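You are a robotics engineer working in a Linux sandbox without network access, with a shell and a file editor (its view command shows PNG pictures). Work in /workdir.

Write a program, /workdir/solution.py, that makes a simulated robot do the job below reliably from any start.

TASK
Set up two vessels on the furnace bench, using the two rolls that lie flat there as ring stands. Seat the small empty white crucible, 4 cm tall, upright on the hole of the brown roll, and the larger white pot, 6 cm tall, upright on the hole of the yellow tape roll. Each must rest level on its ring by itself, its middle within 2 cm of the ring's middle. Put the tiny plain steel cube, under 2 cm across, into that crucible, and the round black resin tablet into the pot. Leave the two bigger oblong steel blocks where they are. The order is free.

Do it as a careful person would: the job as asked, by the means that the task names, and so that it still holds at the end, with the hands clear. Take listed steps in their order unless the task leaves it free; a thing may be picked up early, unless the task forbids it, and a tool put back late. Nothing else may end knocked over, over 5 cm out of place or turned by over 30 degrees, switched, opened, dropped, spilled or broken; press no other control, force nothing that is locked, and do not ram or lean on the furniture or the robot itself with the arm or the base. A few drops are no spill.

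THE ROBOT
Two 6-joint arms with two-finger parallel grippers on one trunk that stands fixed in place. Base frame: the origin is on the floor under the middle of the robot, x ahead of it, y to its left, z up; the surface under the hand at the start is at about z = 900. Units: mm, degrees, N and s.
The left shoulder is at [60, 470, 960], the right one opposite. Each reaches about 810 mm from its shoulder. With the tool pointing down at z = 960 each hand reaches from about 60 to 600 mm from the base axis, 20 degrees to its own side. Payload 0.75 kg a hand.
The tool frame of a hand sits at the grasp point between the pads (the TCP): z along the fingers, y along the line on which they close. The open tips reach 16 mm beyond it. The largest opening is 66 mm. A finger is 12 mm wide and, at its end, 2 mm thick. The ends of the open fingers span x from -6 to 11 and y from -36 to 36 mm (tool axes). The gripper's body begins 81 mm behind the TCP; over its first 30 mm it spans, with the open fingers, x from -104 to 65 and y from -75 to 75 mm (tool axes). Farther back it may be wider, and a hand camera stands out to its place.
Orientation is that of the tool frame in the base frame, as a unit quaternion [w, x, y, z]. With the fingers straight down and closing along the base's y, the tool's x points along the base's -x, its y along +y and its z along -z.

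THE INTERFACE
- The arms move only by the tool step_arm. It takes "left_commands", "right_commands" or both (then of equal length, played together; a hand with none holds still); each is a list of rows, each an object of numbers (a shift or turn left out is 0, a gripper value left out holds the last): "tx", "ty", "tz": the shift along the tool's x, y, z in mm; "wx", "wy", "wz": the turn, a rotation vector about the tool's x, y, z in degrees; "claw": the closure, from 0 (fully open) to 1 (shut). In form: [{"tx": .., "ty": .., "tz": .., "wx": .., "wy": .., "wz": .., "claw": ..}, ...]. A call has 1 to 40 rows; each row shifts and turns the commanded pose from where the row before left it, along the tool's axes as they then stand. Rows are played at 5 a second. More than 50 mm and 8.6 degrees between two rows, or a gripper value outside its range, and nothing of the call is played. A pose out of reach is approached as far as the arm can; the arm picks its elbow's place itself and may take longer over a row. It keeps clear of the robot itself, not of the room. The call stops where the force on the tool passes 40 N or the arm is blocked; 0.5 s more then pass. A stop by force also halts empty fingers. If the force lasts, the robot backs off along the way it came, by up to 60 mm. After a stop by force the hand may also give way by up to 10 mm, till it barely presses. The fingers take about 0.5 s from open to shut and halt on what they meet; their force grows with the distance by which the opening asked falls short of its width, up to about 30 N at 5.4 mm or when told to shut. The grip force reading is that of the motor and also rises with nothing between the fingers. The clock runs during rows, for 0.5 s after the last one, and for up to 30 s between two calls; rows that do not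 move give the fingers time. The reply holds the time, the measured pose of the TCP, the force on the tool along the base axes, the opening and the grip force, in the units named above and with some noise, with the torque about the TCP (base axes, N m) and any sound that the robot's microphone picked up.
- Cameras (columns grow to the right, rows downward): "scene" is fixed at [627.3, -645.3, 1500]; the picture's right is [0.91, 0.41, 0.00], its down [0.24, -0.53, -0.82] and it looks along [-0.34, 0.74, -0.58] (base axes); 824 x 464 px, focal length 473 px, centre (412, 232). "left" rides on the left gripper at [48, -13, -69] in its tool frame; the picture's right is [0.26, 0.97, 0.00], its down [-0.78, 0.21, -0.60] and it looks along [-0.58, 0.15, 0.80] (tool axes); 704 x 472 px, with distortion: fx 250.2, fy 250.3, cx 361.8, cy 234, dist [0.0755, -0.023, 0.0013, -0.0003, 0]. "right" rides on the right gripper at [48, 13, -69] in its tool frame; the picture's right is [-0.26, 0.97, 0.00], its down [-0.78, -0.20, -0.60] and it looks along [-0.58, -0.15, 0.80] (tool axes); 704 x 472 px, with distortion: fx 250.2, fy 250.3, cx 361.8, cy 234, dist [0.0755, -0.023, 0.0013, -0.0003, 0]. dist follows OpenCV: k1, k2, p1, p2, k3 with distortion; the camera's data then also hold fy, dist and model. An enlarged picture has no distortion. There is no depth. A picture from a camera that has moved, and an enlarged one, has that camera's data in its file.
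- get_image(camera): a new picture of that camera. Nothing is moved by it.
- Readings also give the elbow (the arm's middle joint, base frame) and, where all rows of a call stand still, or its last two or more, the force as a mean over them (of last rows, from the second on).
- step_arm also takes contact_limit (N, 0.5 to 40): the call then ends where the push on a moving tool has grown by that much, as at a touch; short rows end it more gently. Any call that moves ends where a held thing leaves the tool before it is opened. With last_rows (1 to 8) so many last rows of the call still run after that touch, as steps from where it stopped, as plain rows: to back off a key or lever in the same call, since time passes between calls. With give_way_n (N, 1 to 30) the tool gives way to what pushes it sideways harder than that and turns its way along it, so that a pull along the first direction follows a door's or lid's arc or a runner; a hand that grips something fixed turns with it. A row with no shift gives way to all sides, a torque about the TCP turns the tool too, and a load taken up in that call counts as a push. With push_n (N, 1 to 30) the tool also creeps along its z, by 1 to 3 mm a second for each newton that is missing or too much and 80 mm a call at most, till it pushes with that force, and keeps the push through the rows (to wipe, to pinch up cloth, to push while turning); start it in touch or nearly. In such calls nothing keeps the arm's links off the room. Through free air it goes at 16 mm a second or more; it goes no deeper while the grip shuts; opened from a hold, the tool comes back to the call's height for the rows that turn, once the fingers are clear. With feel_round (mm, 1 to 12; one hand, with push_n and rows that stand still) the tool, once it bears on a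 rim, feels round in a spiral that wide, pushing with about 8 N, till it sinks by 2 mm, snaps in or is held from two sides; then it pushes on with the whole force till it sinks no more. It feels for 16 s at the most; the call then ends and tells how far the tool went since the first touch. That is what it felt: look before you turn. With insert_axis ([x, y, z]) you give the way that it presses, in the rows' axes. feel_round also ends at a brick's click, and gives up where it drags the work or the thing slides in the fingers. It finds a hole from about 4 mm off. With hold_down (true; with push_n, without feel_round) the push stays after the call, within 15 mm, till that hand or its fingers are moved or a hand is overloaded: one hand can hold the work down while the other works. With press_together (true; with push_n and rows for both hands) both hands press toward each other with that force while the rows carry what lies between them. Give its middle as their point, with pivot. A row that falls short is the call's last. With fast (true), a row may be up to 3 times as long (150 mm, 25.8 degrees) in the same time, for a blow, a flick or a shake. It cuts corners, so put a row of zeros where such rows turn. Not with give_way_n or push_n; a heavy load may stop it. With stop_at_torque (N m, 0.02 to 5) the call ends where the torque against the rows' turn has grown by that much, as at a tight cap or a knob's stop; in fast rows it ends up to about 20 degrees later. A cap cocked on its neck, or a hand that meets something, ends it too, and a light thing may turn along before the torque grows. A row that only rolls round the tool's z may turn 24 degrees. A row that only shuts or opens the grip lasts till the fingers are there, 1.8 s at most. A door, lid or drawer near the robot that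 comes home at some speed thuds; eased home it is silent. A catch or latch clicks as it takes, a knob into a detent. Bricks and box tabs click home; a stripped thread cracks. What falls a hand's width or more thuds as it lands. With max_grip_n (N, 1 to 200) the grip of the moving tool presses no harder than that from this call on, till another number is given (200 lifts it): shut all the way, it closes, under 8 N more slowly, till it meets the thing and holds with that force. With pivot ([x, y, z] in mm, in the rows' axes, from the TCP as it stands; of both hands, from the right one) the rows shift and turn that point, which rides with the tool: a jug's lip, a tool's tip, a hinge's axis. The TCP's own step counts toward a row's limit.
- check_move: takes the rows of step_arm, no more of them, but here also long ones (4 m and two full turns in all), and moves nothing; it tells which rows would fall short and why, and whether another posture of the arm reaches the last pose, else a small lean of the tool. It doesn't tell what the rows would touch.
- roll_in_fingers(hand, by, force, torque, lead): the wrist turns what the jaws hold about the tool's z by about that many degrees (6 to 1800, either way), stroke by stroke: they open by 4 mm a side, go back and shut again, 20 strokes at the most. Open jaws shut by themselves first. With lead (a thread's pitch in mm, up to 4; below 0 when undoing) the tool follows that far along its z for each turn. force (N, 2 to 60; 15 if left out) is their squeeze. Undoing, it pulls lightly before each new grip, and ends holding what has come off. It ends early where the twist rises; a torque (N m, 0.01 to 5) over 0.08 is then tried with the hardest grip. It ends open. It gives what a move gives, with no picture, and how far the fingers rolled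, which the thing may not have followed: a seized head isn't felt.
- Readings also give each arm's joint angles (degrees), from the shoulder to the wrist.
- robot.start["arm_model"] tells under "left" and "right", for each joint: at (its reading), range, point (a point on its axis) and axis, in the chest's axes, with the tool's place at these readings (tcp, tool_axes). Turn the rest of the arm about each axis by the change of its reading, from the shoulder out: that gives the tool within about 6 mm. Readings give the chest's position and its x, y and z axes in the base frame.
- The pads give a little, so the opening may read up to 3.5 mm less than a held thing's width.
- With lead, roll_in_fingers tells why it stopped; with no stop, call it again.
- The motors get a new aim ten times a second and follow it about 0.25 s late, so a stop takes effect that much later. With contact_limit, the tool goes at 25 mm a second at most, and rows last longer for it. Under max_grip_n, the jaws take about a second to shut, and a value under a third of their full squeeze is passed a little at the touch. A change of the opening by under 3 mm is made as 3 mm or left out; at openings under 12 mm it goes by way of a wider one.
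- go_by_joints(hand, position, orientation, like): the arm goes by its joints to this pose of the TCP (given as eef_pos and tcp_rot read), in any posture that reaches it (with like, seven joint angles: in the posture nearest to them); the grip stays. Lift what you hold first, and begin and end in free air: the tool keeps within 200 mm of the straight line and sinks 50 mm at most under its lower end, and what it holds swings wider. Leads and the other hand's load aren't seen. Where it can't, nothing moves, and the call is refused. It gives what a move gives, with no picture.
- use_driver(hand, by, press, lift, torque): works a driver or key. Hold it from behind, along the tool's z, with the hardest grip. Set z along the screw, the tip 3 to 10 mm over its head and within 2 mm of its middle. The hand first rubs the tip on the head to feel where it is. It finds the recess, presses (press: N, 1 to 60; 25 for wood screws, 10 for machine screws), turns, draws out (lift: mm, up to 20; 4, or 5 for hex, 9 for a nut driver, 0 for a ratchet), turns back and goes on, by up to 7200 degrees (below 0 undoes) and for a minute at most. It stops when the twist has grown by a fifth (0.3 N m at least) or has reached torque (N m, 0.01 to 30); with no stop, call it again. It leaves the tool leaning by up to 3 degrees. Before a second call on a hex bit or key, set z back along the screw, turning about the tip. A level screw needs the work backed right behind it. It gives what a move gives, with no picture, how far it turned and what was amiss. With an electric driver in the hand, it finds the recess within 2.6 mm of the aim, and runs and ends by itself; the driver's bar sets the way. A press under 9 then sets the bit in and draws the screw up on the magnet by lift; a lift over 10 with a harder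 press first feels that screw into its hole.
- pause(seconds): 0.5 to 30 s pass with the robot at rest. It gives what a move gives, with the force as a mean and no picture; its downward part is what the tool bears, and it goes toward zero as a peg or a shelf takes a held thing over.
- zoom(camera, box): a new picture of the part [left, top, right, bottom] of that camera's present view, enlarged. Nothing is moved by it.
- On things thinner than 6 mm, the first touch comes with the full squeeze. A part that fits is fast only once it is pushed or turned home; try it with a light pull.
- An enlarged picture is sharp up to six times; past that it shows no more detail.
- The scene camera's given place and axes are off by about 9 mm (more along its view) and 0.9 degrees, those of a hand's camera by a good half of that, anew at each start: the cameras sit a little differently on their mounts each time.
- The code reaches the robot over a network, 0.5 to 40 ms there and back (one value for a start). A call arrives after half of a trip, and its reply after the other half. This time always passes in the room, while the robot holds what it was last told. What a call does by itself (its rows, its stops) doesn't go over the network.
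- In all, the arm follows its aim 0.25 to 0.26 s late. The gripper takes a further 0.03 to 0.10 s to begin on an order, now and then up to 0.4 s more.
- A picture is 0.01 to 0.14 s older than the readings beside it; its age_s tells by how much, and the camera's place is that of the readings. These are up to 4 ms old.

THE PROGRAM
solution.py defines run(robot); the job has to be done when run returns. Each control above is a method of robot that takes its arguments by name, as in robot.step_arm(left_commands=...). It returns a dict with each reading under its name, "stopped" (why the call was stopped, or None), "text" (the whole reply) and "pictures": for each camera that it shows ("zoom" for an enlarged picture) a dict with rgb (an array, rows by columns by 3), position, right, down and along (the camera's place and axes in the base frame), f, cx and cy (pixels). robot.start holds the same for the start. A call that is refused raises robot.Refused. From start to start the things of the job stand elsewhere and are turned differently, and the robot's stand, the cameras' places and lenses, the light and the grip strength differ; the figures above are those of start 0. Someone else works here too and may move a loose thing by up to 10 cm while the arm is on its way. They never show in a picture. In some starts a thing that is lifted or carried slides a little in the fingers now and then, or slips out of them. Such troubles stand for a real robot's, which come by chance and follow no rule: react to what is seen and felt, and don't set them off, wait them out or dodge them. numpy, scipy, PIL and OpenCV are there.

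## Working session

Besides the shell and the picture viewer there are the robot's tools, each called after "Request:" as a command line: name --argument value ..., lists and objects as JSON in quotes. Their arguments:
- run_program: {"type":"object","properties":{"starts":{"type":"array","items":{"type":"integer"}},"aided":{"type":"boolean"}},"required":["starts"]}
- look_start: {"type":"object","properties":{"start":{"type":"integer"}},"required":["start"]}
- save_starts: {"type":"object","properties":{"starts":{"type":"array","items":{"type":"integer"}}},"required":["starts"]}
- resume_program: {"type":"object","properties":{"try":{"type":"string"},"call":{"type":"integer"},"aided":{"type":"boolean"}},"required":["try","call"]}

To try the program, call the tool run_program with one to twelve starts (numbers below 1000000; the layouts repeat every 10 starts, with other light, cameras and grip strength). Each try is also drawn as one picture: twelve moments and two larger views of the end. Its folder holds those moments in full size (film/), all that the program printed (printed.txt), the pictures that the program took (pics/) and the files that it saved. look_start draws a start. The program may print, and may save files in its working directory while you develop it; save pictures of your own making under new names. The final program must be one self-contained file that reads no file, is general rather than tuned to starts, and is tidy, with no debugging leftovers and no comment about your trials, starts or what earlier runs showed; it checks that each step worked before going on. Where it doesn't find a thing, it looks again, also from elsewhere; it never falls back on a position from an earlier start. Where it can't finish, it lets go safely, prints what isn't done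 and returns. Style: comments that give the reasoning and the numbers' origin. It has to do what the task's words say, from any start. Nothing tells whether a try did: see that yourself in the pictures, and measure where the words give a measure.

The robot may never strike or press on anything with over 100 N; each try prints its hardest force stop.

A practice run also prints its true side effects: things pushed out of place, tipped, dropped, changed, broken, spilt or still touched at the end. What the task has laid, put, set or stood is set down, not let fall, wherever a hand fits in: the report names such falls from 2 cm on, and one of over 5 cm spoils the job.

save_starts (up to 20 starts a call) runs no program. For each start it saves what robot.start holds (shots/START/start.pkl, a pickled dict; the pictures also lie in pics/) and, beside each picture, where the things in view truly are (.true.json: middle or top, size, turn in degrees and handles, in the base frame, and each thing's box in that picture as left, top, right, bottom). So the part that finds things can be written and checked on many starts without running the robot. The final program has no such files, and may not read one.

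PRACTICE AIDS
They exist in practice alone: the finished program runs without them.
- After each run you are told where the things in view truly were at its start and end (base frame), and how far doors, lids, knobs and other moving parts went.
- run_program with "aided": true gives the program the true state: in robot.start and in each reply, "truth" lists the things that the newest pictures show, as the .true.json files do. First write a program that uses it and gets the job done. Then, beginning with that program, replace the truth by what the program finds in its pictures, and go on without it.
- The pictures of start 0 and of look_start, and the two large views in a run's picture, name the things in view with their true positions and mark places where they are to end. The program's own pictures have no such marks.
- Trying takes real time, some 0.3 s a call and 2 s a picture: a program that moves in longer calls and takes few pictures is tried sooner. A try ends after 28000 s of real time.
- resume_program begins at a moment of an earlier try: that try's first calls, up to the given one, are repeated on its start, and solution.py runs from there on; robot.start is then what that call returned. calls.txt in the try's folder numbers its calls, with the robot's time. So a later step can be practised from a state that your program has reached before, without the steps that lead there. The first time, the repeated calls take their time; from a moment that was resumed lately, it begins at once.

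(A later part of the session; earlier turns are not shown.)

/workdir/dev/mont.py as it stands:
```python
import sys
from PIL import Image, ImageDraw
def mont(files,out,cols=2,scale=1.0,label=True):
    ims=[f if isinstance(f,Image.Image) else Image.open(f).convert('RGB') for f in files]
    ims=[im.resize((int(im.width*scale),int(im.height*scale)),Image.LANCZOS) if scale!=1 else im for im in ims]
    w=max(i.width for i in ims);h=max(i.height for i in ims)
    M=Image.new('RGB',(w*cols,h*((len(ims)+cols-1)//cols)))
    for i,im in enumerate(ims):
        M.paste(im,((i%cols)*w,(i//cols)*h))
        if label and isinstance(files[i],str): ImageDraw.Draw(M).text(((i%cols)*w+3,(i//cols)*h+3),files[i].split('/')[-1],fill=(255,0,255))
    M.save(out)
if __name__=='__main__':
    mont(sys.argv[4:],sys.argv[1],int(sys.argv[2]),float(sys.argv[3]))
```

```bash
cd /workdir && cat src/4_motion.py
```

```text
# ---------------------------------------------------------------------------------------------
# Choosing poses and ways.
# ---------------------------------------------------------------------------------------------

# The joints' ranges, less a reserve. With a straighter elbow, friction alone reads as the 40 N
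# that stop a move; with a straighter wrist, its two rolls swing about.
LOWEST = np.array([-170, -95, 38, -110, 18, -165])
HIGHEST = np.array([170, 65, 165, 110, 122, 165])

# Surface points of the arm, each part with the margin that it keeps beyond an obstacle's own.
TIP_SKIN, ROOT_SKIN, LINK_SKIN = FINGER_TIP.skin(2.5), FINGER_ROOT.skin(10), LINK.skin(30)
HAND_SKINS = [part.skin(14) for part in (HAND_CAMERA, *HAND_PARTS)]
AMPLE = 20.0  # more room than this is worth nothing
TRAVEL_ROOM = 10.0  # a moving tool strays from its line by up to this much


class Planner:
    """What an arm would meet with a given opening, and with a thing `held` at a pose in the tool.

    The `partner` is the thing that the fingers are meant to come close to.
    """

    def __init__(self, world, arm, opening, busy=None, held=None, partner=None):
        self.arm, self.errors, self.start = arm, world.state[arm.slot], world.tool(arm)
        self.loaded = held is not None
        self.parts = [(0, LINK_SKIN, 10), (1, LINK_SKIN, 10)]
        self.parts += [(2, skin, 6) for skin in HAND_SKINS]
        for frame in finger_frames(opening):
            self.parts += [(2, apply(frame, TIP_SKIN), 0), (2, apply(frame, ROOT_SKIN), 3)]
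        if self.loaded:
            self.parts.append((2, apply(held, busy.shape.skin(6)), 0))
        room = inv(world.pose(world.furniture))
        bench, plate, *tall = world.furniture.solids + world.fittings
        self.obstacles = [(bench, room, 2.5), (plate, room, 3)] + [(box, room, 6) for box in tall]
        self.obstacles += [(thing.shape, inv(world.pose(thing)), 1 if thing is partner else 4)
                           for thing in world.placed() if thing is partner or thing is not busy]
        for other in world.arms.values():
            if other is not arm:
                self.obstacles += [(box, inv(T), 40) for box, T in world.arm_solids(other)[1]]

    def joints(self, poses):
        return self.arm.joints_for(poses, self.errors)

    def strain(self, poses):
        """The cost of the postures; infinite beyond the joints' ranges."""
        q = self.joints(poses)
        _, _, elbow, roll, wrist, spin = q.T
        cost = (0.04 * np.maximum(60 - elbow, 0) ** 2 + 3 * (roll / 60) ** 2 + 5 * (spin / 90) ** 2
                + 0.5 * np.maximum(np.abs(wrist - 72) - 38, 0))
        return np.where(((q > LOWEST) & (q < HIGHEST)).all(-1), cost, np.inf)

    def room(self, poses):
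        """For each pose, the least gap to anything, beyond the margins."""
        room = np.full(len(poses), AMPLE)
        frames = (*self.arm.links(self.arm.inverse(poses))[:2], poses)
        for solid, T, margin in self.obstacles:
            local = [T @ frame for frame in frames]
            for link, cloud, own in self.parts:
                middle = cloud.mean(0, keepdims=True)
                rough = solid.distance(apply(local[link], middle))[:, 0] - norm(cloud - middle).max()
                near = rough - margin - own < room
                if near.any():
                    gap = solid.distance(apply(local[link][near], cloud)).min(1)
                    room[near] = np.minimum(room[near], gap - margin - own)
        return room

    def cost(self, *stages):
        """The cost of passing through several stacks of poses: strain and lack of room."""
        cost = np.max([self.strain(poses) for poses in stages], 0)
        room = np.full(len(cost), AMPLE)
        for poses in stages:
            alive = np.isfinite(cost) & (room >= 0)
            if alive.any():
                room[alive] = np.minimum(room[alive], self.room(poses[alive]))
        return np.where(room >= 0, cost + 40 / (1 + np.abs(room)), np.inf)

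    def waypoints(self, goal):
        """The start and the goal, and poses above and behind them and their midpoint."""
        middle = nudge(self.start, difference(goal, self.start) / 2)
        offsets = shift(grid([0, -70, -150], [0], [0, 30, 70, 130]))
        poses = []
        for T in (self.start, goal, middle):
            outward = place(T) - self.arm.shoulder
            neutral = np.degrees(np.arctan2(outward[1], outward[0])) - azimuth_of(T)
            poses += [offsets[1:] @ T, offsets[::3] @ nudge(T, [0, 0, 0, 0, 0, neutral])]
        poses = np.concatenate(poses)
        poses = poses[np.isfinite(self.strain(poses))]
        return np.concatenate([[self.start, goal], poses[self.room(poses) > TRAVEL_ROOM]])

    def passable(self, A, B):
        poses = np.concatenate([[A], line(A, B, 12)])
        q = self.joints(poses)
        if ((q < np.minimum(LOWEST, q[0] - 1)) | (q > np.maximum(HIGHEST, q[0] + 1))).any():
            return False
        if np.abs(np.diff(q, axis=0)).max() > 25:
            return False
        # Near an end that has little room itself, the way need only open up gradually.
        room = self.room(poses)
        needed = [room[end] - 0.5 + norm(place(poses) - place(poses[end])) / 10 for end in (0, -1)]
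        return (room >= np.minimum(np.min(needed, 0), TRAVEL_ROOM)).all()

    def route(self, goal):
        """The corners of the shortest clear way. Only the legs of the best way so far are tested."""
        nodes = self.waypoints(goal)
        steps = difference(nodes[:, None], nodes[None])
        lengths = norm(steps[..., :3]) + norm(steps[..., 3:]) + 40
        if self.loaded:  # a load is carried low, in case it slips
            heights = place(nodes)[:, 2] - BENCH_Z
            lengths *= 1 + (heights[:, None] + heights) / 200
        np.fill_diagonal(lengths, 0)
        clear = set()
        while True:
            distances, before = dijkstra(lengths, indices=0, return_predecessors=True)
            if not np.isfinite(distances[1]):
                raise Mishap(f"there is no clear way for the {self.arm.name} hand")
            way = [1]
            while way[0] != 0:
                way.insert(0, before[way[0]])
            for a, b in zip(way, way[1:]):
                if (a, b) not in clear and not self.passable(nodes[a], nodes[b]):
                    lengths[a, b] = 0
                    break
                clear.add((a, b))
            else:
                return nodes[way[1:]]


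# ---------------------------------------------------------------------------------------------
# Moving and looking.
# ---------------------------------------------------------------------------------------------

# A joint stops short of its command by its friction, around an offset from the arm's weight
# (degrees, from readings after moves in both directions).
FRICTION = np.array([0.2, 0.85, 0.6, 0.3, 0.4, 0.3])
DROOP = np.array([0, -0.3, -0.2, 0, 0, 0])

BRISK, CAREFUL, GENTLE = 30, 18, 5  # mm in a row, at five rows a second


class Driver:
    """The robot's calls; each reply goes into the world."""

    def __init__(self, robot):
        self.robot, self.world = robot, World(robot.start)
        self.arms, self.things = self.world.arms, self.world.things

    def play(self, arm, rows, **options):
        try:
            reply = self.robot.step_arm(**{arm.name + "_commands": rows}, **options)
        except self.robot.Refused as refusal:
            raise Mishap(f"a move was refused: {refusal}")
        before = arm.forward(arm.joints)
        for each in self.arms.values():
            each.read(reply)
        step = difference(arm.forward(arm.joints), before)
        self.world.arm_moved(arm, norm(step[:3]) + 3 * norm(step[3:]))
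        if reply["stopped"]:
            arm.command = arm.joints.copy()
            raise Mishap(f"the {arm.name} arm stopped: {reply['stopped']}")

    def follow(self, arm, poses):
        """Move the tool through true poses, leading each joint by its friction."""
        path = arm.joints_for(poses, self.world.state[arm.slot])
        lead = np.clip(arm.command - arm.joints, DROOP - FRICTION - 0.5, DROOP + FRICTION + 0.5)
        commands = [arm.command]
        for before, q in zip([arm.joints, *path], path):
            # A wish to turn by a tenth of a degree takes the lead right across to that side.
            lead = np.clip(lead + 20 * (q - before), np.minimum(lead, DROOP - FRICTION),
                           np.maximum(lead, DROOP + FRICTION))
            step = difference(arm.forward(q + lead), arm.forward(commands[-1]))
            count = int(max(norm(step[:3]) / 45, norm(step[3:]) / 8)) + 1  # the rows' limits
            commands += list(np.linspace(commands[-1], q + lead, count + 1)[1:])
        # The last row stands still, so that the next picture shows the hand at rest.
        commands = np.array(commands + commands[-1:])
        T = arm.forward(commands)
        steps = difference(inv(T[:-1]) @ T[1:], np.eye(4))
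        rows = [dict(zip(("tx", "ty", "tz", "wx", "wy", "wz"), step)) for step in steps.tolist()]
        for first in range(0, len(rows), 40):
            self.play(arm, rows[first:first + 40])
            arm.command = commands[min(first + 40, len(rows))]

    def miss(self, arm, T):
        """How far the tool is from a pose, counting a degree as half a millimetre."""
        step = difference(T, self.world.tool(arm))
        return max(norm(step[:3]), norm(step[3:]) / 2)

    def go(self, arm, T, pace, within=np.inf):
        """Go straight to a pose, and correct what the readings then show beyond `within`."""
        for _ in range(4):
            self.follow(arm, line(self.world.tool(arm), T, pace))
            if self.miss(arm, T) < within:
                break

    def planner(self, arm, **options):
        held = inv(self.world.tool(arm)) @ self.world.pose(arm.load) if arm.load else None
        return Planner(self.world, arm, arm.opening, arm.load, held, **options)

    def travel(self, arm, goal):
        corners = [self.world.tool(arm), *self.planner(arm).route(goal)]
        pace = CAREFUL if arm.load else BRISK
        self.follow(arm, np.concatenate([line(A, B, pace) for A, B in zip(corners, corners[1:])]))

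    def open_to(self, arm, opening, **options):
        self.play(arm, [{"claw": float(np.clip(1 - opening / MAX_OPENING, 0, 1))}, {}], **options)

    def picture(self, camera, around=None, span=None):
        """A new view, enlarged to `span` mm around a point if given; None if that is out of sight."""
        if around is None:
            view = View(camera, self.robot.get_image(camera=camera)["pictures"][camera])
        else:
            whole = View(camera, self.robot.start["pictures"][camera])
            point = apply(inv(self.world.camera(whole)), around[None])
            if not whole.shows(point)[0]:
                return None
            half = whole.size * np.clip(span * whole.scale(point) / whole.size[1], 1 / 12, 1 / 2)
            middle = np.clip(whole.pixels(point)[0], half, whole.size - half)
            box = [int(edge) for edge in (*(middle - half), *(middle + half))]
            view = View(camera, self.robot.zoom(camera=camera, box=box)["pictures"]["zoom"])
        if camera in self.arms:  # the joints creep a little even at rest
            arm = self.arms[camera]
            arm.joints = arm.inverse(view.given @ inv(arm.mount))
        return view

    def study(self, view, near=None):
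        """Take in a view and search it for what is missing. Returns the things that it shows."""
        if view is None:
            return []
        shown = self.world.absorb(view)
        for thing in self.things.values():
            if not thing.holder and not thing.inside and (thing.base is None or thing.doubted):
                if self.world.find(view, thing, near):
                    shown.append(thing)
        return shown
```

```bash
cd /workdir && cat src/5_job.py && cat dev/hook.py dev/util.py
```

```text
# ---------------------------------------------------------------------------------------------
# Ways to take a thing and places to leave it.
# ---------------------------------------------------------------------------------------------

# For each thing: heights of the fingertips above its foot, and the best tilt of the tool.
# The vessels are held above their centres of mass. The pot's rim is only 2 mm narrower than the
# open hand, so it is taken aslant and lower down. The contents are held near their tops, so that
# they reach down into the vessels, which the fingers can enter by about 15 mm only.
GRIPS = {"cube": ((6, 8), 0), "tablet": ((18,), 0), "crucible": ((30,), 20), "pot": ((32, 26), 40)}
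PINCH_DEPTH = 10  # where the open hand has no room, a vessel is pinched by its wall, this far down
AZIMUTHS, TILTS = np.arange(0, 360, 15), np.arange(-30, 66, 5)
GRIP_FORCE = 15   # N; some thirty times the weight of these things
STANDOFF = 45     # the hand stops and looks this far from a thing

# The crucible is as wide as the brown roll's hole 13 mm above its foot. The pot's foot is wider
# than the tape's hole. The floors of both vessels are 6 mm thick.
SINKS = {"crucible": 13, "pot": 0}
FLOOR = 6

Transfer = collections.namedtuple("Transfer", "cost thing goal arm grip width opening")
IMPOSSIBLE = Transfer(np.inf, *[None] * 6)


def backed(poses, distance):
    return poses @ shift(-distance * UP)


def raised(poses, height):
    return shift(height * UP) @ poses


def grips(thing):
    """Kinds of grip: tool poses in the thing's frame that differ in azimuth only, the width
    between the fingers, and a cost."""
    heights, best_tilt = GRIPS[thing.name]
    shape = thing.shape
    for tilt in TILTS:
        tool = heading(0, tilt) @ shift(-TIP)
        cost = 0.2 * abs(tilt - best_tilt)
        for rank, height in enumerate(heights):
            T = raised(tool, height)
            if isinstance(shape, Box):
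                yield about("z", [0, 180]) @ T, 2 * shape.half[1], cost + 4 * rank
                yield about("z", [90, 270]) @ T, 2 * shape.half[0], cost + 4 * rank
            else:
                width = 2 * np.interp(height, shape.heights, shape.radii)
                yield about("z", AZIMUTHS) @ T, width, cost + 4 * rank
        if shape.wall and abs(tilt) <= 40:
            # A slanting finger crosses the wall on a chord; its middle is put on the radius.
            ahead = 0.6 * PINCH_DEPTH * np.tan(np.radians(tilt))
            for side in (-1, 1):
                at = [ahead, side * (shape.radii[-1] - shape.wall), thing.height - PINCH_DEPTH]
                yield about("z", AZIMUTHS) @ shift(at) @ tool, shape.wall + 1, 40 + 0.3 * abs(tilt)


class Stand:
    """A goal: the thing stands upright on a free spot, or at a height over a partner's foot."""

    def __init__(self, world, partner=None, height=0, spot=None):
        self.world, self.partner, self.height, self.spot = world, partner, height, spot

    def point(self):
        return place(self.world.pose(self.partner)) + self.height * UP if self.partner else self.spot

    def opening(self, width):
        return min(width + 16, MAX_OPENING)

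    def ends(self, thing, held, width):
        """Tool poses for letting go, and what each costs beyond strain and lack of room."""
        T = inv(held)
        return shift(self.point()) @ about("z", AZIMUTHS - azimuth_of(T)) @ T, 0


class Fill(Stand):
    """A goal: the thing is let go as deep in a vessel as the fingers can reach."""

    def __init__(self, world, vessel):
        super().__init__(world, vessel)

    def opening(self, width):
        return width + 2

    def ends(self, thing, held, width):
        # The part of the fingers that is 10 mm behind their tips is kept on the vessel's axis.
        tilts, heights = np.arange(-20, 31, 10), self.partner.height + np.arange(-12, 12, 0.5)
        poses = shift(np.outer(heights, UP)) @ (heading(0, tilts) @ shift(10 * UP - TIP))[:, None]
        skin = np.concatenate(apply(np.array(finger_frames(self.opening(width))), TIP_SKIN))
        fits = self.partner.shape.distance(apply(poses, skin)).min(-1) > 1.1
        poses = about("z", AZIMUTHS)[:, None] @ poses[np.arange(len(tilts)), fits.argmax(1)]
        poses = poses.reshape(-1, 4, 4)
        fall = apply(poses @ held, thing.shape.middle[None])[:, 0, 2] - thing.height / 2 - FLOOR
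        return shift(self.point()) @ poses, 8 * fall + 0.3 * lean(poses @ held)


def best_end(world, arm, thing, held, width, goal):
    """The cost and the index of the best tool pose for letting a thing go at a goal."""
    poses, cost = goal.ends(thing, held, width)
    planner = Planner(world, arm, goal.opening(width), thing, partner=goal.partner)
    cost = cost + planner.cost(poses, backed(poses, 20), backed(poses, STANDOFF))
    cost += Planner(world, arm, width, thing).cost(raised(poses, 38)) / 4
    return cost.min(), cost.argmin()


def plan(world, thing, goal):
    """The cheapest way for one hand to take a thing to a goal."""
    kinds, starts = list(grips(thing)), []
    for arm, width in itertools.product(world.arms.values(), {kind[1] for kind in kinds}):
        batch = [kind for kind in kinds if kind[1] == width]
        poses = world.pose(thing) @ np.concatenate([kind[0] for kind in batch])
        lift = Planner(world, arm, width, thing).cost(raised(poses, 25)) / 4
        # The fingers come 12 mm clear of the thing on each side; where it is tight, 5 mm.
        for opening in {min(width + spare, MAX_OPENING) for spare in (24, 10)}:
            stages = [backed(poses, distance) for distance in (0, 8, 16, 28, STANDOFF)]
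            costs = lift + Planner(world, arm, opening, partner=thing).cost(*stages)
            starts += [Transfer(cost.min() + extra, thing, goal, arm, kind[cost.argmin()], width,
                                opening)
                       for (kind, _, extra), cost in zip(batch, np.split(costs, len(batch)))]
    best = IMPOSSIBLE
    for start in sorted(starts, key=lambda start: start.cost):
        if start.cost < best.cost:
            end = best_end(world, start.arm, thing, inv(start.grip), start.width, goal)[0]
            if start.cost + end < best.cost:
                best = start._replace(cost=start.cost + end)
    return best


def plan_from(world, moved, point, thing, goal):
    """The same, supposing that something stood at another point."""
    base = moved.base
    moved.base = shift(point - place(world.pose(moved))) @ base
    transfer = plan(world, thing, goal)
    moved.base = base
    return transfer


def free_spots(world, thing):
    """Goals on the open bench, well back from its edge, beginning where both arms reach best."""
    spots = world.open_spots(thing.shape.radius + 20, 15, without=thing)
    spots = spots[apply(inv(world.pose(world.furniture)), spots)[:, 0] > 55]
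    reach = np.max([norm(spots - arm.shoulder) for arm in world.arms.values()], 0)
    chosen = []
    for spot in spots[np.argsort(reach)]:
        if len(chosen) < 6 and all(norm(spot - other) > 55 for other in chosen):
            chosen.append(spot)
    return [Stand(world, spot=spot) for spot in chosen]


def next_transfer(world, content, vessel, roll, seated):
    """The next move for one vessel.

    It is best filled on the bench and seated then. Where no hand can do that well, it is seated
    first, or is moved to a spot from which the rest can be done.
    """
    seat = Stand(world, roll, roll.height - SINKS[vessel.name])
    wanted = (vessel, seat) if content.inside is vessel else (content, Fill(world, vessel))
    best = plan(world, *wanted)
    detours = [(seat, 25)] if content.inside is not vessel and not seated else []
    for goal, extra in detours + [(spot, 70) for spot in free_spots(world, vessel)]:
        if np.isfinite(best.cost) and not goal.partner:
            break
        then = plan_from(world, vessel, goal.point(), *wanted).cost + extra
        if then < best.cost:
            first = plan(world, vessel, goal)
            best = first._replace(cost=then) if first.arm else best
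    return best


# ---------------------------------------------------------------------------------------------
# The job.
# ---------------------------------------------------------------------------------------------

PAIRS = (("cube", "crucible", "brown roll"), ("tablet", "pot", "yellow roll"))


class Job(Driver):

    # Finding things.

    def survey(self):
        """Find the furniture, then the things, beginning with the pictures that are there."""
        views = [View(camera, self.robot.start["pictures"][camera])
                 for camera in ("scene", "left", "right")]
        for retry in range(3):
            if self.world.find_furniture(views[0]):
                break
            self.robot.pause(seconds=1.0)
            views[0] = self.picture("scene")
        else:
            raise Mishap("the bench is not to be seen")
        self.study(views[0])
        front = place(self.world.pose(self.world.furniture))[0]
        for y in (-330, 0, 330):
            self.study(self.picture("scene", np.array([front + 150, y, BENCH_Z]), 170))
        for view in views[1:]:
            self.study(view)

    def vantage(self, point, avoid=()):
        """An arm and a pose from which its camera sees a point, other than from earlier places."""
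        azimuth, tilt, distance = grid(AZIMUTHS, [0, 15, 30, 45], [110, 170]).T
        poses = shift(point) @ heading(azimuth, tilt) @ shift(np.outer(-distance, UP))
        best = (np.inf, None, None)
        for arm in self.arms.values():
            cost = self.planner(arm).cost(poses) + 0.2 * tilt
            eyes = place(poses @ arm.mount)
            for eye in avoid:
                cost += np.maximum(120 - norm(eyes - eye), 0) / 2
            k = cost.argmin()
            best = min(best, (cost[k], arm, poses[k]), key=lambda option: option[0])
        return best[1:]

    def hunt(self, *things):
        """Look for missing things where they were last seen, then all over the bench."""
        def missing():
            return [thing for thing in things
                    if not thing.inside and (thing.base is None or thing.doubted)]

        eyes = []
        front = place(self.world.pose(self.world.furniture))[0]
        sweep = [np.array([front + x, y, BENCH_Z]) for x in (190, 80)
                 for y in (-330, -110, 110, 330, -520, 520)]
        hints = [thing.last_seen * [1, 1, 0] + BENCH_Z * UP for thing in missing()
                 if thing.last_seen is not None]
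        for point in hints:
            self.study(self.picture("scene", point, 130))
        for point in 2 * hints + sweep:
            if not missing():
                return
            try:
                arm, T = self.vantage(point, eyes)
                if arm:
                    self.take_over(arm)
                    self.travel(arm, T)
                    eyes.append(place(T @ arm.mount))
                    self.study(self.picture(arm.name))
            except Mishap as mishap:
                print(mishap)
        if missing():
            raise Mishap("not found: " + ", ".join(thing.name for thing in missing()))

    def watch(self, arm, *things):
        """Look with the hand's camera. The given things must be there; the scene camera may help."""
        shown = self.study(self.picture(arm.name), place(self.world.tool(arm)))
        for thing in filter(None, things):
            if thing not in shown:
                self.study(self.picture("scene", place(self.world.tool(arm)), 130))
                if thing.base is None or thing.doubted:
                    raise Mishap(f"the {thing.name} is not where it was")

    # Handling things.

    def park(self, arm):
        T = shift([220, arm.shoulder[1], BENCH_Z + 220]) @ heading(0, 0)
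        if self.miss(arm, T) > 30:
            self.travel(arm, T)

    def take_over(self, arm):
        """Get the other arm out of the way."""
        for other in self.arms.values():
            if other is not arm:
                self.park(other)

    def close_in(self, arm, aim, within, *things):
        """Go to a pose that depends on what is seen, until a picture shows the tool there."""
        for _ in range(3):
            self.go(arm, aim(), GENTLE, 0.7 * within)
            before = aim()
            self.watch(arm, *things)
            if norm(place(aim()) - place(before)) > 10:
                raise Mishap("a thing has been moved")
            if self.miss(arm, aim()) < within:
                break

    def pick(self, transfer):
        """Take a thing and lift it."""
        arm, thing = transfer.arm, transfer.thing

        def aim(distance=0):
            return backed(self.world.pose(thing) @ transfer.grip, distance)

        self.take_over(arm)
        self.open_to(arm, transfer.opening)
        planned = aim(STANDOFF)
        self.travel(arm, planned)
        self.watch(arm, thing)
        if norm(place(aim(STANDOFF)) - place(planned)) > 10:
            raise Mishap(f"the {thing.name} is not where it was")
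        self.close_in(arm, lambda: aim(25), 1.5, thing)
        self.close_in(arm, aim, 1.2, thing)
        self.open_to(arm, 0, max_grip_n=GRIP_FORCE)
        # The pads give by up to 3.5 mm.
        if not -5 < arm.opening - transfer.width < 3:
            raise Mishap(f"the fingers closed to {arm.opening:.0f} mm, not on the {thing.name}")
        self.world.put(thing, inv(transfer.grip), IN_HAND, arm)
        arm.load = thing
        self.go(arm, raised(self.world.tool(arm), 25), GENTLE)
        self.watch(arm, thing)

    def deliver(self, arm, width, goal):
        thing = arm.load

        def held():
            return inv(self.world.tool(arm)) @ self.world.pose(thing)

        def aim(height=0):
            return raised(goal.ends(thing, held(), width)[0][k], height)

        for _ in range(3):
            cost, k = best_end(self.world, arm, thing, held(), width, goal)
            if not np.isfinite(cost):
                raise Mishap(f"the {thing.name} cannot be brought to its place")
            lowest = apply(aim() @ held(), thing.shape.rings)[..., 2].min()
            rise = 18 + (place(self.world.pose(goal.partner))[2] + goal.partner.height - lowest
                         if goal.partner else 0)
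            planned = aim(rise)
            self.travel(arm, planned)
            self.watch(arm, thing, goal.partner)
            if norm(place(aim(rise)) - place(planned)) < 10:
                break
        else:
            raise Mishap(f"the place for the {thing.name} keeps changing")
        self.close_in(arm, lambda: aim(rise - 10), 1.2, thing, goal.partner)
        if isinstance(goal, Fill):
            self.close_in(arm, lambda: aim(6), 1.0, goal.partner)
            self.go(arm, aim(), GENTLE / 2)
        else:
            self.close_in(arm, lambda: aim(4), 1.2, thing)
            # The joints are soft: 2 mm beyond the touch press with about 3 N.
            self.go(arm, aim(-2), GENTLE / 2)
        self.watch(arm)
        T = self.world.pose(thing)
        self.open_to(arm, goal.opening(width))
        arm.load = None
        if isinstance(goal, Fill):
            thing.base = thing.holder = None
            thing.inside = goal.partner
        else:
            self.world.put(thing, shift(goal.point()) @ about("z", azimuth_of(T)),
                           [3, 3, 2, 3, 3, 0])
        self.go(arm, backed(self.world.tool(arm), STANDOFF), GENTLE)
        self.watch(arm)

    def carry_out(self, transfer):
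        goal = transfer.goal
        print(f"{transfer.arm.name} hand: the {transfer.thing.name} to",
              f"the {goal.partner.name}" if goal.partner else "a free spot")
        self.pick(transfer)
        self.deliver(transfer.arm, transfer.width, goal)

    def seated(self, vessel, roll):
        if vessel.base is None or roll.base is None:
            return False
        T = self.world.pose(vessel)
        offset = place(T) - place(self.world.pose(roll))
        return norm(offset[:2]) < 10 and offset[2] > 15

    def work(self):
        self.survey()
        for names in PAIRS:
            content, vessel, roll = (self.things[name] for name in names)
            for _ in range(4):
                self.hunt(content, vessel, roll)
                seated = self.seated(vessel, roll)
                if seated and content.inside:
                    break
                self.carry_out(next_transfer(self.world, content, vessel, roll, seated))
        for arm in self.arms.values():
            self.park(arm)


def run(robot):
    Job(robot).work()


# ================= development hook =================
import pickle as _pickle, time as _time, traceback as _tb, sys as _sys
_sys.path.insert(0,'/workdir/dev')
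import util as _U
_run=run
class _Spy:
    def __init__(s,robot): s._r=robot; s.start=robot.start; s.Refused=robot.Refused; s.log=[('start',{},robot.start)]; s.truth={}; s.note(robot.start)
    def note(s,r):
        for t in r.get('truth',[]) or []: s.truth[t['name']]=t
    def __getattr__(s,name):
        f=getattr(s._r,name)
        def g(**kw):
            r=f(**kw); s.note(r); c=dict(r)
            if c.get('pictures'): c['pictures']={k:dict(p,rgb=cv2.imencode('.png',p['rgb'],[cv2.IMWRITE_PNG_COMPRESSION,1])[1]) for k,p in c['pictures'].items()}
            s.log.append((name,kw,c)); return r
        return g
def run(robot):
    spy=_Spy(robot); F=open('trace.txt','w'); me=_sys.modules.get(__name__) or type('M',(),globals())
    M=type('M',(),{k:staticmethod(v) if callable(v) else v for k,v in globals().items() if k in('apply','place')})
    tr=lambda *a:print(len(spy.log)-1,*a,file=F,flush=True)
    study,follow,open_to,update=Driver.study,Driver.follow,Driver.open_to,World.update; last={}
    def upd(s,view,bodies):
        o=update(s,view,bodies); last['o']=o; return o
    def st(s,view,near=None):
        if view is None: return []
        w=s.world; arm=w.arms.get(view.camera); T0=w.tool(arm) if arm else None
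        r=study(s,view,near); out=[]
        for o in last['o']:
            if o.body is not w.furniture: out.append('%s %.2f/%d%s'%(o.body.name[:6],o.support,len(o),'?' if o.body.doubted else ''))
        tr('LOOK',view.camera,int(view.focal[0]),'; '.join(out),'| new',[b.name for b in r if b not in [o.body for o in last['o'] if o.support>CONFIRMED]],'| dtool',difference(w.tool(arm),T0).round(1) if arm else '')
        for t in spy.log[-1][2].get('truth',[]) or []:
            for n in _U.NAMES.get(t['name'],[]):
                b=w.things[n]
                if n in('cube','tablet','pot','crucible') and (b.holder or b.inside or (b.base is not None and b in r and arm and norm(place(w.pose(b))-place(w.tool(arm)))<90)):
                    tr('    true',n,t['centre'],'tilt',t['tilt'],'z',t['foot_top_z'],*(('est',apply(w.pose(b),(b.height/2*UP)[None])[0].round(1),'lean %.1f'%lean(w.pose(b))) if b.base is not None else ()))
        if arm and arm.load: tr('    held',difference(inv(w.tool(arm))@w.pose(arm.load),arm.load.base).round(1))
        if view.rgb is not None: _U.overlay(M,w,view,view.rgb,1).save('o%03d_%s.jpg'%(len(spy.log)-1,view.camera),quality=88)
        return r
    def fo(s,arm,poses,*a,**k):
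        try: follow(s,arm,poses,*a,**k)
        finally:
            r=spy.log[-1][2]; T=poses[-1]
            tr('MOVE',arm.name,len(poses),'to',place(T).round(1),'az %.0f tilt %.0f'%(azimuth_of(T),180-lean(T)),'miss',difference(s.world.tool(arm),T).round(1),'lead',(arm.command-arm.joints).round(2),'q',arm.joints.round(0),'F %.0f'%norm(np.array(r[arm.name+'_wrist_force'])),r['stopped'] or '')
    def op(s,arm,opening,**k):
        try: open_to(s,arm,opening,**k)
        finally: tr('CLAW',arm.name,round(float(opening),1),'->',arm.opening,spy.log[-1][2][arm.name+'_gripper_force'])
    vi=View.__init__
    def v_(s,c,p): vi(s,c,p); s.rgb=p['rgb']
    View.__init__=v_; Driver.study,Driver.follow,Driver.open_to,World.update=st,fo,op,upd
    np.set_printoptions(suppress=True,linewidth=250); t0=_time.time(); c0=_time.process_time()
    import builtins; pr=builtins.print
    globals()['print']=lambda *a,**k:(pr(*a,**k),None if 'file' in k else tr('##',*a))
    try: _run(spy)
    except Exception: pr(_tb.format_exc()[-900:]); tr(_tb.format_exc())
    finally:
        View.__init__=vi; Driver.study,Driver.follow,Driver.open_to,World.update=study,follow,open_to,update
        _pickle.dump(spy.log,open('log.pkl','wb')); pr('calls',len(spy.log),'real %.0f cpu %.0f'%(_time.time()-t0,_time.process_time()-c0))
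import sys; sys.path.insert(0,'/workdir/dev')
import numpy as np, pickle, json, cv2, time
from PIL import Image
from mont import mont
np.set_printoptions(precision=2,suppress=True,linewidth=200)
NAMES={'crucible':['crucible'],'emery cloth roll':['brown roll'],'dosing pot':['pot'],'tape roll':['yellow roll'],'steel section':['cube'],'resin tablet':['tablet'],'steel test block':['block','second block'],'glued stud pair':['stud','second stud']}
ROOM={0:(0,0),1:(0,0),5:(0,0),2:(100,-50),6:(100,-50),8:(100,-50),3:(50,-50),4:(50,-50),9:(50,-50),7:(50,150)}
def truths(s):
    out={}
    for c in('scene','left','right'):
        d=json.load(open(f'/workdir/shots/{s}/pics/000_{c}.true.json'))
        if isinstance(d,dict): d=d.get('things',d)
        for t in d: out[(t['name'],tuple(np.round(t.get('centre',[0,0,0]))))]=t
    return list(out.values())
def true_of(name,p,tr):
    c=[t for t in tr if name in NAMES.get(t['name'],[])]
    return min(c,key=lambda t:np.hypot(*(np.array(t['centre'][:2])-p[:2]))) if c else None
def overlay(P,w,view,rgb,z=2,hull=False):
    im=cv2.resize(rgb,None,fx=z,fy=z,interpolation=cv2.INTER_CUBIC).copy()
    bodies=[b for b in (w.furniture,*w.things.values()) if b.base is not None and not b.inside]+w.fingers(view)
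    os_=w.outlines(view,bodies,w.state)
    dot=lambda a,c:cv2.circle(im,(int(round(((a[0]+.5)*z-.5)*16)),int(round(((a[1]+.5)*z-.5)*16))),int(8+3*z),c,-1,cv2.LINE_AA,4)
    for o,T in zip(os_,w.relatives(view,os_,w.state)):
        for a in o.project(view,T)[0]: dot(a,(255,0,255) if o.body.doubted else (255,0,0))
    if hull:
        C=np.linalg.inv(w.camera(view)); L=[]
        for arm in w.arms.values():
            f,r=w.arm_solids(arm); L+=f+(r if arm.name!=view.camera else [])
        if w.furniture.base is not None: L+=[(b,w.pose(w.furniture)) for b in w.fittings]
        for s,T in L:
            i,_=s.edges_from(np.linalg.inv(C@T)[:3,3]); X=P.apply(C@T,np.concatenate([s.points[i]+k*s.steps[i] for k in(-.4,-.2,0,.2,.4)]))
            for a in view.pixels(X[view.shows(X)]): dot(a,(0,255,255))
    return Image.fromarray(im)
```

```bash
cd /workdir && ls runs runs/005_start7 | head -120 && cat dev/m1.py dev/p1.py dev/mont.py && cut -c1-230 runs/005_start7/trace.txt | sed -n 1,75p
```

```text
runs:
002_start1
003_start3
003_start4
004_start4
005_start6
005_start7

runs/005_start7:
calls.txt
film
film.png
log.pkl
o000_scene.jpg
o001_scene.jpg
o002_scene.jpg
o003_left.jpg
o003_right.jpg
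o003_scene.jpg
o007_right.jpg
o012_right.jpg
o015_right.jpg
o020_right.jpg
o025_right.jpg
o030_right.jpg
o033_right.jpg
o035_right.jpg
o040_right.jpg
o043_right.jpg
o045_right.jpg
o048_right.jpg
o049_scene.jpg
o051_right.jpg
o053_right.jpg
o056_right.jpg
o061_right.jpg
o066_right.jpg
o071_right.jpg
o076_right.jpg
o081_right.jpg
o086_right.jpg
o089_right.jpg
o091_right.jpg
o096_right.jpg
o101_right.jpg
o106_right.jpg
o111_right.jpg
o113_right.jpg
o115_right.jpg
o118_right.jpg
pics
printed.txt
solution.py
trace.txt
from util import *
import prog as P
from scipy.optimize import least_squares
def data(run,h):
    log=pickle.load(open(f'/workdir/runs/{run}/log.pkl','rb')); st=log[0][2]; arm=P.Arm(h,st); T0=arm.forward(arm.joints); D=np.eye(4); out=[]; q0=arm.joints
    for i,(n,kw,r) in enumerate(log):
        if n=='step_arm' and h+'_commands' in kw:
            Ds=[D]
            for row in kw[h+'_commands']:
                D=D@P.shift([row.get(k,0) for k in('tx','ty','tz')])@P.turn([row.get(k,0) for k in('wx','wy','wz')]); Ds.append(D)
            q0=arm.joints; arm.read(r); out.append((i,np.array(Ds),q0,arm.joints,'claw' in kw[h+'_commands'][0]))
    return arm,T0,out,st
if __name__=='__main__':
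  for run in sys.argv[1:]:
    for h in('right','left'):
        arm,T0,out,st=data(run,h); out=[o for o in out if not o[4]]
        if len(out)<8: continue
        def leads(E): return np.array([arm.inverse(P.nudge(T0,E)@o[1][-1])-o[3] for o in out])
        S=[]
        for o in out:
            qc=arm.inverse(T0@o[1]); d=np.diff(qc,axis=0)
            mv=o[3]-o[2]; last=np.array([d[np.flatnonzero(abs(d[:,j])>.02)[-1],j] if (abs(d[:,j])>.02).any() else 0 for j in range(6)])
            S.append(np.sign(mv)*(abs(mv)>.12)*(np.sign(last)==np.sign(mv)))
        S=np.array(S)
        f=lambda x:np.r_[((leads(x[:6])-S*x[6:12]-np.r_[0,x[12:15],0,0][[0,1,2,4,3,5]])*(S!=0)).ravel(),x[:3]*.01,x[3:6]*.02]
        s=least_squares(f,np.zeros(15),loss='soft_l1',f_scale=.1); x=s.x
        print(run,h,'E',x[:6],'to nominal',P.difference(P.heading(0,0),T0)[3:],'T0',P.place(T0),'band',x[6:12],'bias',x[12:])
        R=s.fun[:-6].reshape(-1,6); print('  rms',np.sqrt((R**2).sum(0)/(S!=0).sum(0)))
from util import *
import prog as P
def world(s,job=None):
    st=pickle.load(open(f'/workdir/shots/{s}/start.pkl','rb')); tr=truths(s)+truths((s+10)%20)
    R=type('R',(),{'start':st}); j=P.Job(R); w=j.world
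    w.put(w.furniture,P.shift([250+ROOM[s%10][0],-220+ROOM[s%10][1],900]),np.zeros(6)); seen=set()
    for t in tr:
        k=(t['name'],tuple(np.round(np.array(t.get('centre',[0,0,0]))/20)))
        if k in seen or t['name'] not in NAMES or abs(t['centre'][1])>620: continue
        seen.add(k)
        for n in NAMES[t['name']]:
            if w.things[n].base is None: w.put(w.things[n],P.shift(t['centre'][:2]+[900])@P.about('z',t['yaw']),np.zeros(6)); break
    for a in w.arms.values(): a.joints=a.inverse(P.shift([220,a.shoulder[1],1120])@P.heading(0,0))
    return j
def show(j,t):
    w=j.world; arm=t.arm; thing=t.thing; T=w.pose(thing)@t.grip; held=P.inv(t.grip); cost,e=P.best_end(w,arm,thing,held,t.width,t.goal); E=t.goal.ends(thing,held,t.width)[0][e]
    fall=P.apply(E@held,thing.shape.middle[None])[0,2]-thing.height/2-6-t.goal.point()[2]
    f=lambda T:'az %4.0f tilt %3.0f q %s'%(P.azimuth_of(T),np.degrees(np.arctan2((P.about('z',-P.azimuth_of(T))@T)[0,2],-T[2,2])),arm.inverse(T).round(0)[2:])
    print('  ',thing.name,'>',t.goal.partner.name if t.goal.partner else t.goal.spot,arm.name,'c %.0f w %.0f op %.0f'%(t.cost,t.width,t.opening),f(T),'room %.1f'%P.Planner(w,arm,t.opening,partner=thing).room(np.array([P.backed(T,d) for d in(0,8,16,28)])).min(),'->',f(E),'fall %.1f'%fall if isinstance(t.goal,P.Fill) else '',end=' ')
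if __name__=='__main__':
  for s in map(int,sys.argv[1:]):
    j=world(s); print(s); w=j.world
    for names in P.PAIRS:
        c,v,r=(j.things[n] for n in names)
        for _ in range(4):
            seated=j.seated(v,r)
            if seated and c.inside: break
            t0=time.time(); t=P.next_transfer(w,c,v,r,seated)
            if not t.arm: print('   NONE',names); break
            show(j,t); print('%.1fs'%(time.time()-t0),flush=True)
            if isinstance(t.goal,P.Fill): c.inside=v; c.base=None
            else: w.put(v,P.shift(t.goal.point()),np.zeros(6))
import sys
from PIL import Image, ImageDraw
def mont(files,out,cols=2,scale=1.0,label=True):
    ims=[f if isinstance(f,Image.Image) else Image.open(f).convert('RGB') for f in files]
    ims=[im.resize((int(im.width*scale),int(im.height*scale)),Image.LANCZOS) if scale!=1 else im for im in ims]
    w=max(i.width for i in ims);h=max(i.height for i in ims)
    M=Image.new('RGB',(w*cols,h*((len(ims)+cols-1)//cols)))
    for i,im in enumerate(ims):
        M.paste(im,((i%cols)*w,(i//cols)*h))
        if label and isinstance(files[i],str): ImageDraw.Draw(M).text(((i%cols)*w+3,(i//cols)*h+3),files[i].split('/')[-1],fill=(255,0,255))
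    M.save(out)
if __name__=='__main__':
    mont(sys.argv[4:],sys.argv[1],int(sys.argv[2]),float(sys.argv[3]))
0 LOOK scene 601  | new ['yellow roll', 'brown roll', 'crucible', 'tablet', 'block', 'second block', 'stud'] | dtool 
1 LOOK scene 1602 brown  0.96/300; crucib 0.75/153; tablet 0.91/75; block 0.88/93 | new ['cube'] | dtool 
2 LOOK scene 1794 yellow 1.00/39; brown  0.96/336; crucib 0.78/171; tablet 0.89/84; block 0.89/105; second 0.89/96 | new [] | dtool 
3 LOOK scene 2065 yellow 0.99/274; second 0.94/47; stud 0.96/27 | new ['pot'] | dtool 
3 LOOK left 250 stud 0.41/54; yellow 0.96/143; brown  0.62/13; pot 0.86/117; crucib 0.65/114; tablet 0.72/75; block 0.66/61; second 0.72/39 | new [] | dtool [-1.1 -3.8 -1.5  1.  -4.8  0.8]
3 LOOK right 250 yellow 0.98/110; brown  0.77/126; crucib 0.64/91; tablet 0.89/36; block 0.59/44 | new [] | dtool [-6.7  8.7  2.6  3.2  0.2  4. ]
3 ## right hand: the cube to the crucible
4 MOVE left 13 to [ 220.   469.9 1120. ] az 0 tilt 0 miss [-3.8  1.   0.3 -1.2 -0.1  0. ] lead [-1.67 -0.29 -0.06  0.98  0.17 -1.2 ] q [  4. -36. 109.  -6. 108.   2.] F 11 
5 CLAW right 40.0 -> 40.0 0.1
6 MOVE right 11 to [ 431.2 -295.1  969. ] az 35 tilt 0 miss [-1.1 -0.4  0.9  0.6  0.1  0.1] lead [ 0.08  0.96 -0.03 -0.91 -0.16  0.28] q [25. 12. 92. -1. 78. -7.] F 9 
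7 LOOK right 250 crucib 0.53/144; cube 0.69/59 | new [] | dtool [-0.9 -4.4 -0.6  0.1 -0.1  0.4]
7     true cube [427.0, -300.0, 907.0] tilt 0 z [900.0, 914.0] est [ 431.8 -296.4  907. ] lean 0.0
8 MOVE right 5 to [ 434.3 -294.7  949. ] az 35 tilt 0 miss [-0.9 -1.3 -4.1 -0.5  0.6  0. ] lead [ 0.24  0.61  0.15 -0.64 -0.44  0.48] q [25. 15. 93. -2. 75. -6.] F 5 
9 MOVE right 1 to [ 434.3 -294.7  949. ] az 35 tilt 0 miss [ 0.5  2.7 -0.4  0.6  0.1 -0.3] lead [ 0.24 -1.37 -0.55 -0.35 -0.34  0.34] q [25. 15. 93. -1. 75. -6.] F 8 
10 MOVE right 1 to [ 434.3 -294.7  949. ] az 35 tilt 0 miss [-2.   1.2 -0.3  0.4  0.5  0.5] lead [ 0.09 -1.36  0.31 -0.93  0.15  0.39] q [25. 14. 93. -1. 76. -7.] F 17 
11 MOVE right 1 to [ 434.3 -294.7  949. ] az 35 tilt 0 miss [ 0.4  0.1  0.5  0.1 -0.   0.2] lead [ 0.16 -1.24 -0.68 -0.84 -0.46  0.59] q [25. 14. 93. -2. 75. -6.] F 7 
12 LOOK right 250 crucib 0.67/48; cube 0.70/87 | new [] | dtool [ 1.3 -1.6  0.8  0.2  0.4  0.2]
12     true cube [427.0, -300.0, 907.0] tilt 0 z [900.0, 914.0] est [ 432. -296.  907.] lean 0.0
13 MOVE right 1 to [ 434.4 -294.3  949. ] az 35 tilt 0 miss [ 0.9 -1.2 -0.8  0.1 -0.  -0.1] lead [ 0.43 -1.22  0.33 -0.84 -0.21  0.69] q [25. 14. 93. -2. 75. -6.] F 17 
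14 MOVE right 1 to [ 434.4 -294.3  949. ] az 35 tilt 0 miss [-0.5  0.2 -0.4 -0.1  0.1 -0.1] lead [ 0.36 -1.22 -0.87 -0.75  0.38  0.51] q [26. 14. 93. -2. 75. -5.] F 10 
15 LOOK right 250 crucib 0.77/48; cube 0.68/87 | new [] | dtool [0.  0.1 0.3 0.1 0.2 0.1]
15     true cube [427.0, -300.0, 907.0] tilt 0 z [900.0, 914.0] est [ 432.  -296.   907.1] lean 0.0
16 MOVE right 5 to [ 434.5 -294.3  924.1] az 35 tilt 0 miss [ 0.2 -1.3  0.1 -0.1  0.  -0.4] lead [ 0.01  0.6   0.39 -0.79 -0.51  0.43] q [26. 16. 96. -3. 71. -5.] F 8 
17 MOVE right 1 to [ 434.5 -294.3  924.1] az 35 tilt 0 miss [ 0.4  1.4 -0.2  0.7  0.1  0.2] lead [ 0.39  0.55 -0.45 -0.57 -0.29  0.38] q [26. 16. 96. -2. 70. -6.] F 16 
18 MOVE right 1 to [ 434.5 -294.3  924.1] az 35 tilt 0 miss [-1.9  0.5 -1.1  0.   0.4  0.2] lead [ 0.33 -0.44  0.17 -0.8   0.28  0.61] q [26. 16. 96. -2. 71. -6.] F 11 
19 MOVE right 1 to [ 434.5 -294.3  924.1] az 35 tilt 0 miss [ 2.  -1.3  0.   0.1 -0.4 -0.4] lead [ 0.06 -0.87 -0.88 -0.75  0.06  0.43] q [25. 16. 96. -2. 70. -5.] F 8 
20 LOOK right 250 cube 0.59/107 | new [] | dtool [-0.1 -0.  -0.5  0.   0.   0. ]
20     true cube [427.0, -300.0, 907.0] tilt 0 z [900.0, 914.0] est [ 432.1 -296.   907.1] lean 0.0
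21 MOVE right 1 to [ 434.5 -294.2  924.1] az 35 tilt 0 miss [ 1.1 -2.  -0.  -0.1 -0.1 -0.3] lead [ 0.46  0.58 -0.97 -0.7   0.5   0.45] q [25. 16. 96. -3. 71. -5.] F 11 
22 MOVE right 1 to [ 434.5 -294.2  924.1] az 35 tilt 0 miss [-1.   2.9 -0.   0.8  0.2  0.4] lead [ 0.44  0.61 -1.01 -0.57  0.66  0.39] q [26. 16. 96. -2. 70. -6.] F 9 
23 MOVE right 1 to [ 434.5 -294.2  924.1] az 35 tilt 0 miss [ 0.8 -1.2  1.4  0.2  0.3 -0.1] lead [ 0.13  0.56 -0.66 -0.86  0.18  0.75] q [25. 16. 96. -2. 71. -6.] F 8 
24 MOVE right 1 to [ 434.5 -294.2  924.1] az 35 tilt 0 miss [-0.4 -1.7 -2.  -0.   0.1 -0.7] lead [ 0.41 -0.39  0.   -0.83 -0.11  0.26] q [25. 16. 96. -2. 70. -5.] F 13 
25 LOOK right 250 cube 0.65/107 | new [] | dtool [ 0.6  0.1  0.2  0.  -0.1  0. ]
25     true cube [427.0, -300.0, 907.0] tilt 0 z [900.0, 914.0] est [ 432.  -295.9  907.1] lean 0.0
26 MOVE right 1 to [ 434.5 -294.2  924.1] az 35 tilt 0 miss [-0.1 -0.8 -0.7 -0.1  0.2  0.7] lead [ 0.51 -0.28 -0.77 -0.85  0.25  0.5 ] q [26. 16. 96. -2. 71. -6.] F 12 
27 MOVE right 1 to [ 434.5 -294.2  924.1] az 35 tilt 0 miss [ 0.4  1.6 -0.4  0.1 -0.3  0. ] lead [ 0.33 -1.18 -0.25 -0.76 -0.02  0.33] q [26. 16. 96. -2. 70. -5.] F 9 
28 MOVE right 1 to [ 434.5 -294.2  924.1] az 35 tilt 0 miss [ 0.3  1.7 -0.1  0.6 -0.1  0.2] lead [-0.14 -1.17 -0.84 -0.34  0.75  0.2 ] q [26. 16. 96. -2. 70. -6.] F 7 
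29 MOVE right 1 to [ 434.5 -294.2  924.1] az 35 tilt 0 miss [-1.3  0.4  0.7  0.1  0.5 -0.2] lead [ 0.23 -1.02 -0.65 -0.68  0.16  0.27] q [26. 16. 96. -2. 71. -5.] F 10 
30 LOOK right 250 cube 0.70/104 | new [] | dtool [ 0.   0.  -0.2  0.  -0.   0. ]
30     true cube [427.0, -300.0, 907.0] tilt 0 z [900.0, 914.0] est [ 432.  -295.9  907.1] lean 0.1
31 CLAW right 0.0 -> 17.2 12.4
32 MOVE right 6 to [ 433.6 -293.3  950.4] az 35 tilt 1 miss [ 0.1 -0.3 -1.3 -0.2  0.3  0.1] lead [ 0.3  -1.45 -0.61 -0.79  0.16  0.53] q [26. 15. 93. -2. 76. -6.] F 9 
33 LOOK right 250 crucib 0.75/52; cube 0.65/92 | new ['second stud'] | dtool [-0.1 -0.5  0.5  0.   0.2  0. ]
33     true cube [426.0, -298.0, 931.0] tilt 0 z [924.0, 938.0] est [ 429.2 -295.8  936.8] lean 2.3
33     held [ 1.6  0.6 -3.7 -0.2  1.5  0.9]
34 MOVE right 11 to [ 354.9 -191.7  980.6] az 45 tilt 10 miss [ 0.2  1.5  1.1  0.5 -0.3 -0.6] lead [ 0.37  0.79 -0.89 -0.7  -0.    0.34] q [ 43.   5. 100.  -2.  67.   3.] F 13 
35 LOOK right 250 brown  0.74/140; crucib 0.55/212; tablet 0.73/120; second 0.16/172?; cube 0.70/90 | new [] | dtool [ 0.   0.8 -0.3 -0.   0.3 -0.1]
35     true crucible [351.0, -197.0, 920.0] tilt 0 z [900.0, 940.0] est [ 353.7 -193.2  920.5] lean 0.1
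35     true cube [352.0, -193.0, 963.0] tilt 11 z [955.0, 972.0] est [ 352.6 -190.4  968.6] lean 9.3
35     held [ 2.1  0.7 -4.8 -0.2  1.2  0.8]
36 MOVE right 3 to [ 355.1 -191.8  970.7] az 45 tilt 10 miss [ 0.8 -2.4 -2.2 -0.3 -0.   0.3] lead [ 0.07  0.83  0.03 -0.59 -0.16  0.25] q [ 43.   5. 102.  -2.  65.   1.] F 8 
37 MOVE right 1 to [ 355.1 -191.8  970.7] az 45 tilt 10 miss [-1.2 -0.5 -1.   0.1  0.6 -0.3] lead [ 0.34  0.43 -0.86 -0.18  0.13  0.31] q [ 43.   5. 102.  -2.  65.   2.] F 13 
38 MOVE right 1 to [ 355.1 -191.8  970.7] az 45 tilt 10 miss [ 0.3  1.   2.1  0.5  0.1 -0.1] lead [ 0.47 -0.96 -0.58 -0.77 -0.53  0.46] q [ 43.   5. 102.  -2.  65.   2.] F 6 
39 MOVE right 1 to [ 355.1 -191.8  970.7] az 45 tilt 10 miss [ 0.2 -0.1  0.   0.1 -0.4  0.2] lead [ 0.43  0.74  0.1  -0.62 -0.06  0.57] q [ 43.   5. 102.  -2.  65.   2.] F 8 
40 LOOK right 250 brown  0.71/146; crucib 0.64/204; tablet 0.71/108; cube 0.57/88 | new [] | dtool [ 0.3  0.   0.4 -0.1  0.1  0.1]
40     true crucible [351.0, -197.0, 920.0] tilt 0 z [900.0, 940.0] est [ 353.8 -193.3  920.5] lean 0.1
40     true cube [352.0, -195.0, 952.0] tilt 11 z [944.0, 961.0] est [ 352.7 -193.3  958.5] lean 9.0
40     held [ 2.3  0.7 -5.2  0.3  1.3  0.1]
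41 MOVE right 5 to [ 355.2 -191.9  951. ] az 45 tilt 10 miss [-1.2  0.4 -1.   0.6  0.3 -0.4] lead [-0.08  0.89  0.03 -0.37 -0.01  0.43] q [ 43.   6. 105.  -1.  61.   2.] F 7 
42 MOVE right 1 to [ 355.2 -191.9  951. ] az 45 tilt 10 miss [ 0.2  0.  -0.3 -0.1  0.3  0.3] lead [ 0.3   0.7  -0.56 -0.57  0.09  0.15] q [ 43.   7. 104.  -2.  62.   2.] F 16 
43 LOOK right 250 brown  0.72/157; crucib 0.50/220; tablet 0.56/82; cube 0.74/53 | new [] | dtool [-0.3  0.1 -0.  -0.1  0.1 -0. ]
43     true crucible [351.0, -197.0, 920.0] tilt 0 z [900.0, 940.0] est [ 353.8 -193.2  920.5] lean 0.1
43     true cube [351.0, -195.0, 932.0] tilt 10 z [924.0, 940.0] est [ 351.7 -193.6  939.2] lean 9.8
43     held [ 2.4  0.8 -6.1  0.6 -0.   0.1]
44 MOVE right 3 to [ 355.2 -191.9  944.9] az 45 tilt 10 miss [ 0.2 -0.2 -0.4 -0.1 -0.   0.2] lead [ 0.32  0.72  0.39 -0.55 -0.39  0.56] q [ 43.   7. 105.  -2.  60.   2.] F 8 
45 LOOK right 250 brown  0.72/158; crucib 0.49/213; tablet 0.53/72 | new [] | dtool [-0.2  0.   0.  -0.  -0.  -0.1]
45     true crucible [351.0, -197.0, 920.0] tilt 0 z [900.0, 941.0] est [ 353.9 -193.2  920.5] lean 0.1
45     true cube [352.0, -195.0, 926.0] tilt 11 z [918.0, 934.0] est [ 352.1 -193.5  932.9] lean 10.1
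45     held [ 2.4  0.8 -6.1  0.6 -0.   0.1]
46 CLAW right 18.0 -> 18.5 0.0
47 MOVE right 10 to [ 349.9 -196.7  988.2] az 45 tilt 10 miss [ 0.2 -0.9  0.4 -0.1  0.   0.3] lead [ 0.01 -1.13 -0.72 -0.31  0.17  0.3 ] q [ 43.   3. 101.  -2.  68.   1.] F 10 
48 LOOK right 250 brown  0.70/142; crucib 0.09/217?; tablet 0.73/109 | new [] | dtool [ 0.3 -0.4  0.5  0.   0.1 -0.1]
48     true cube [345.0, -202.0, 959.0] tilt 15 z [949.0, 968.0]
49 LOOK scene 2213 brown  0.98/261; block 0.90/129 | new ['second stud'] | dtool 
49     true cube [345.0, -202.0, 959.0] tilt 15 z [949.0, 968.0]
```

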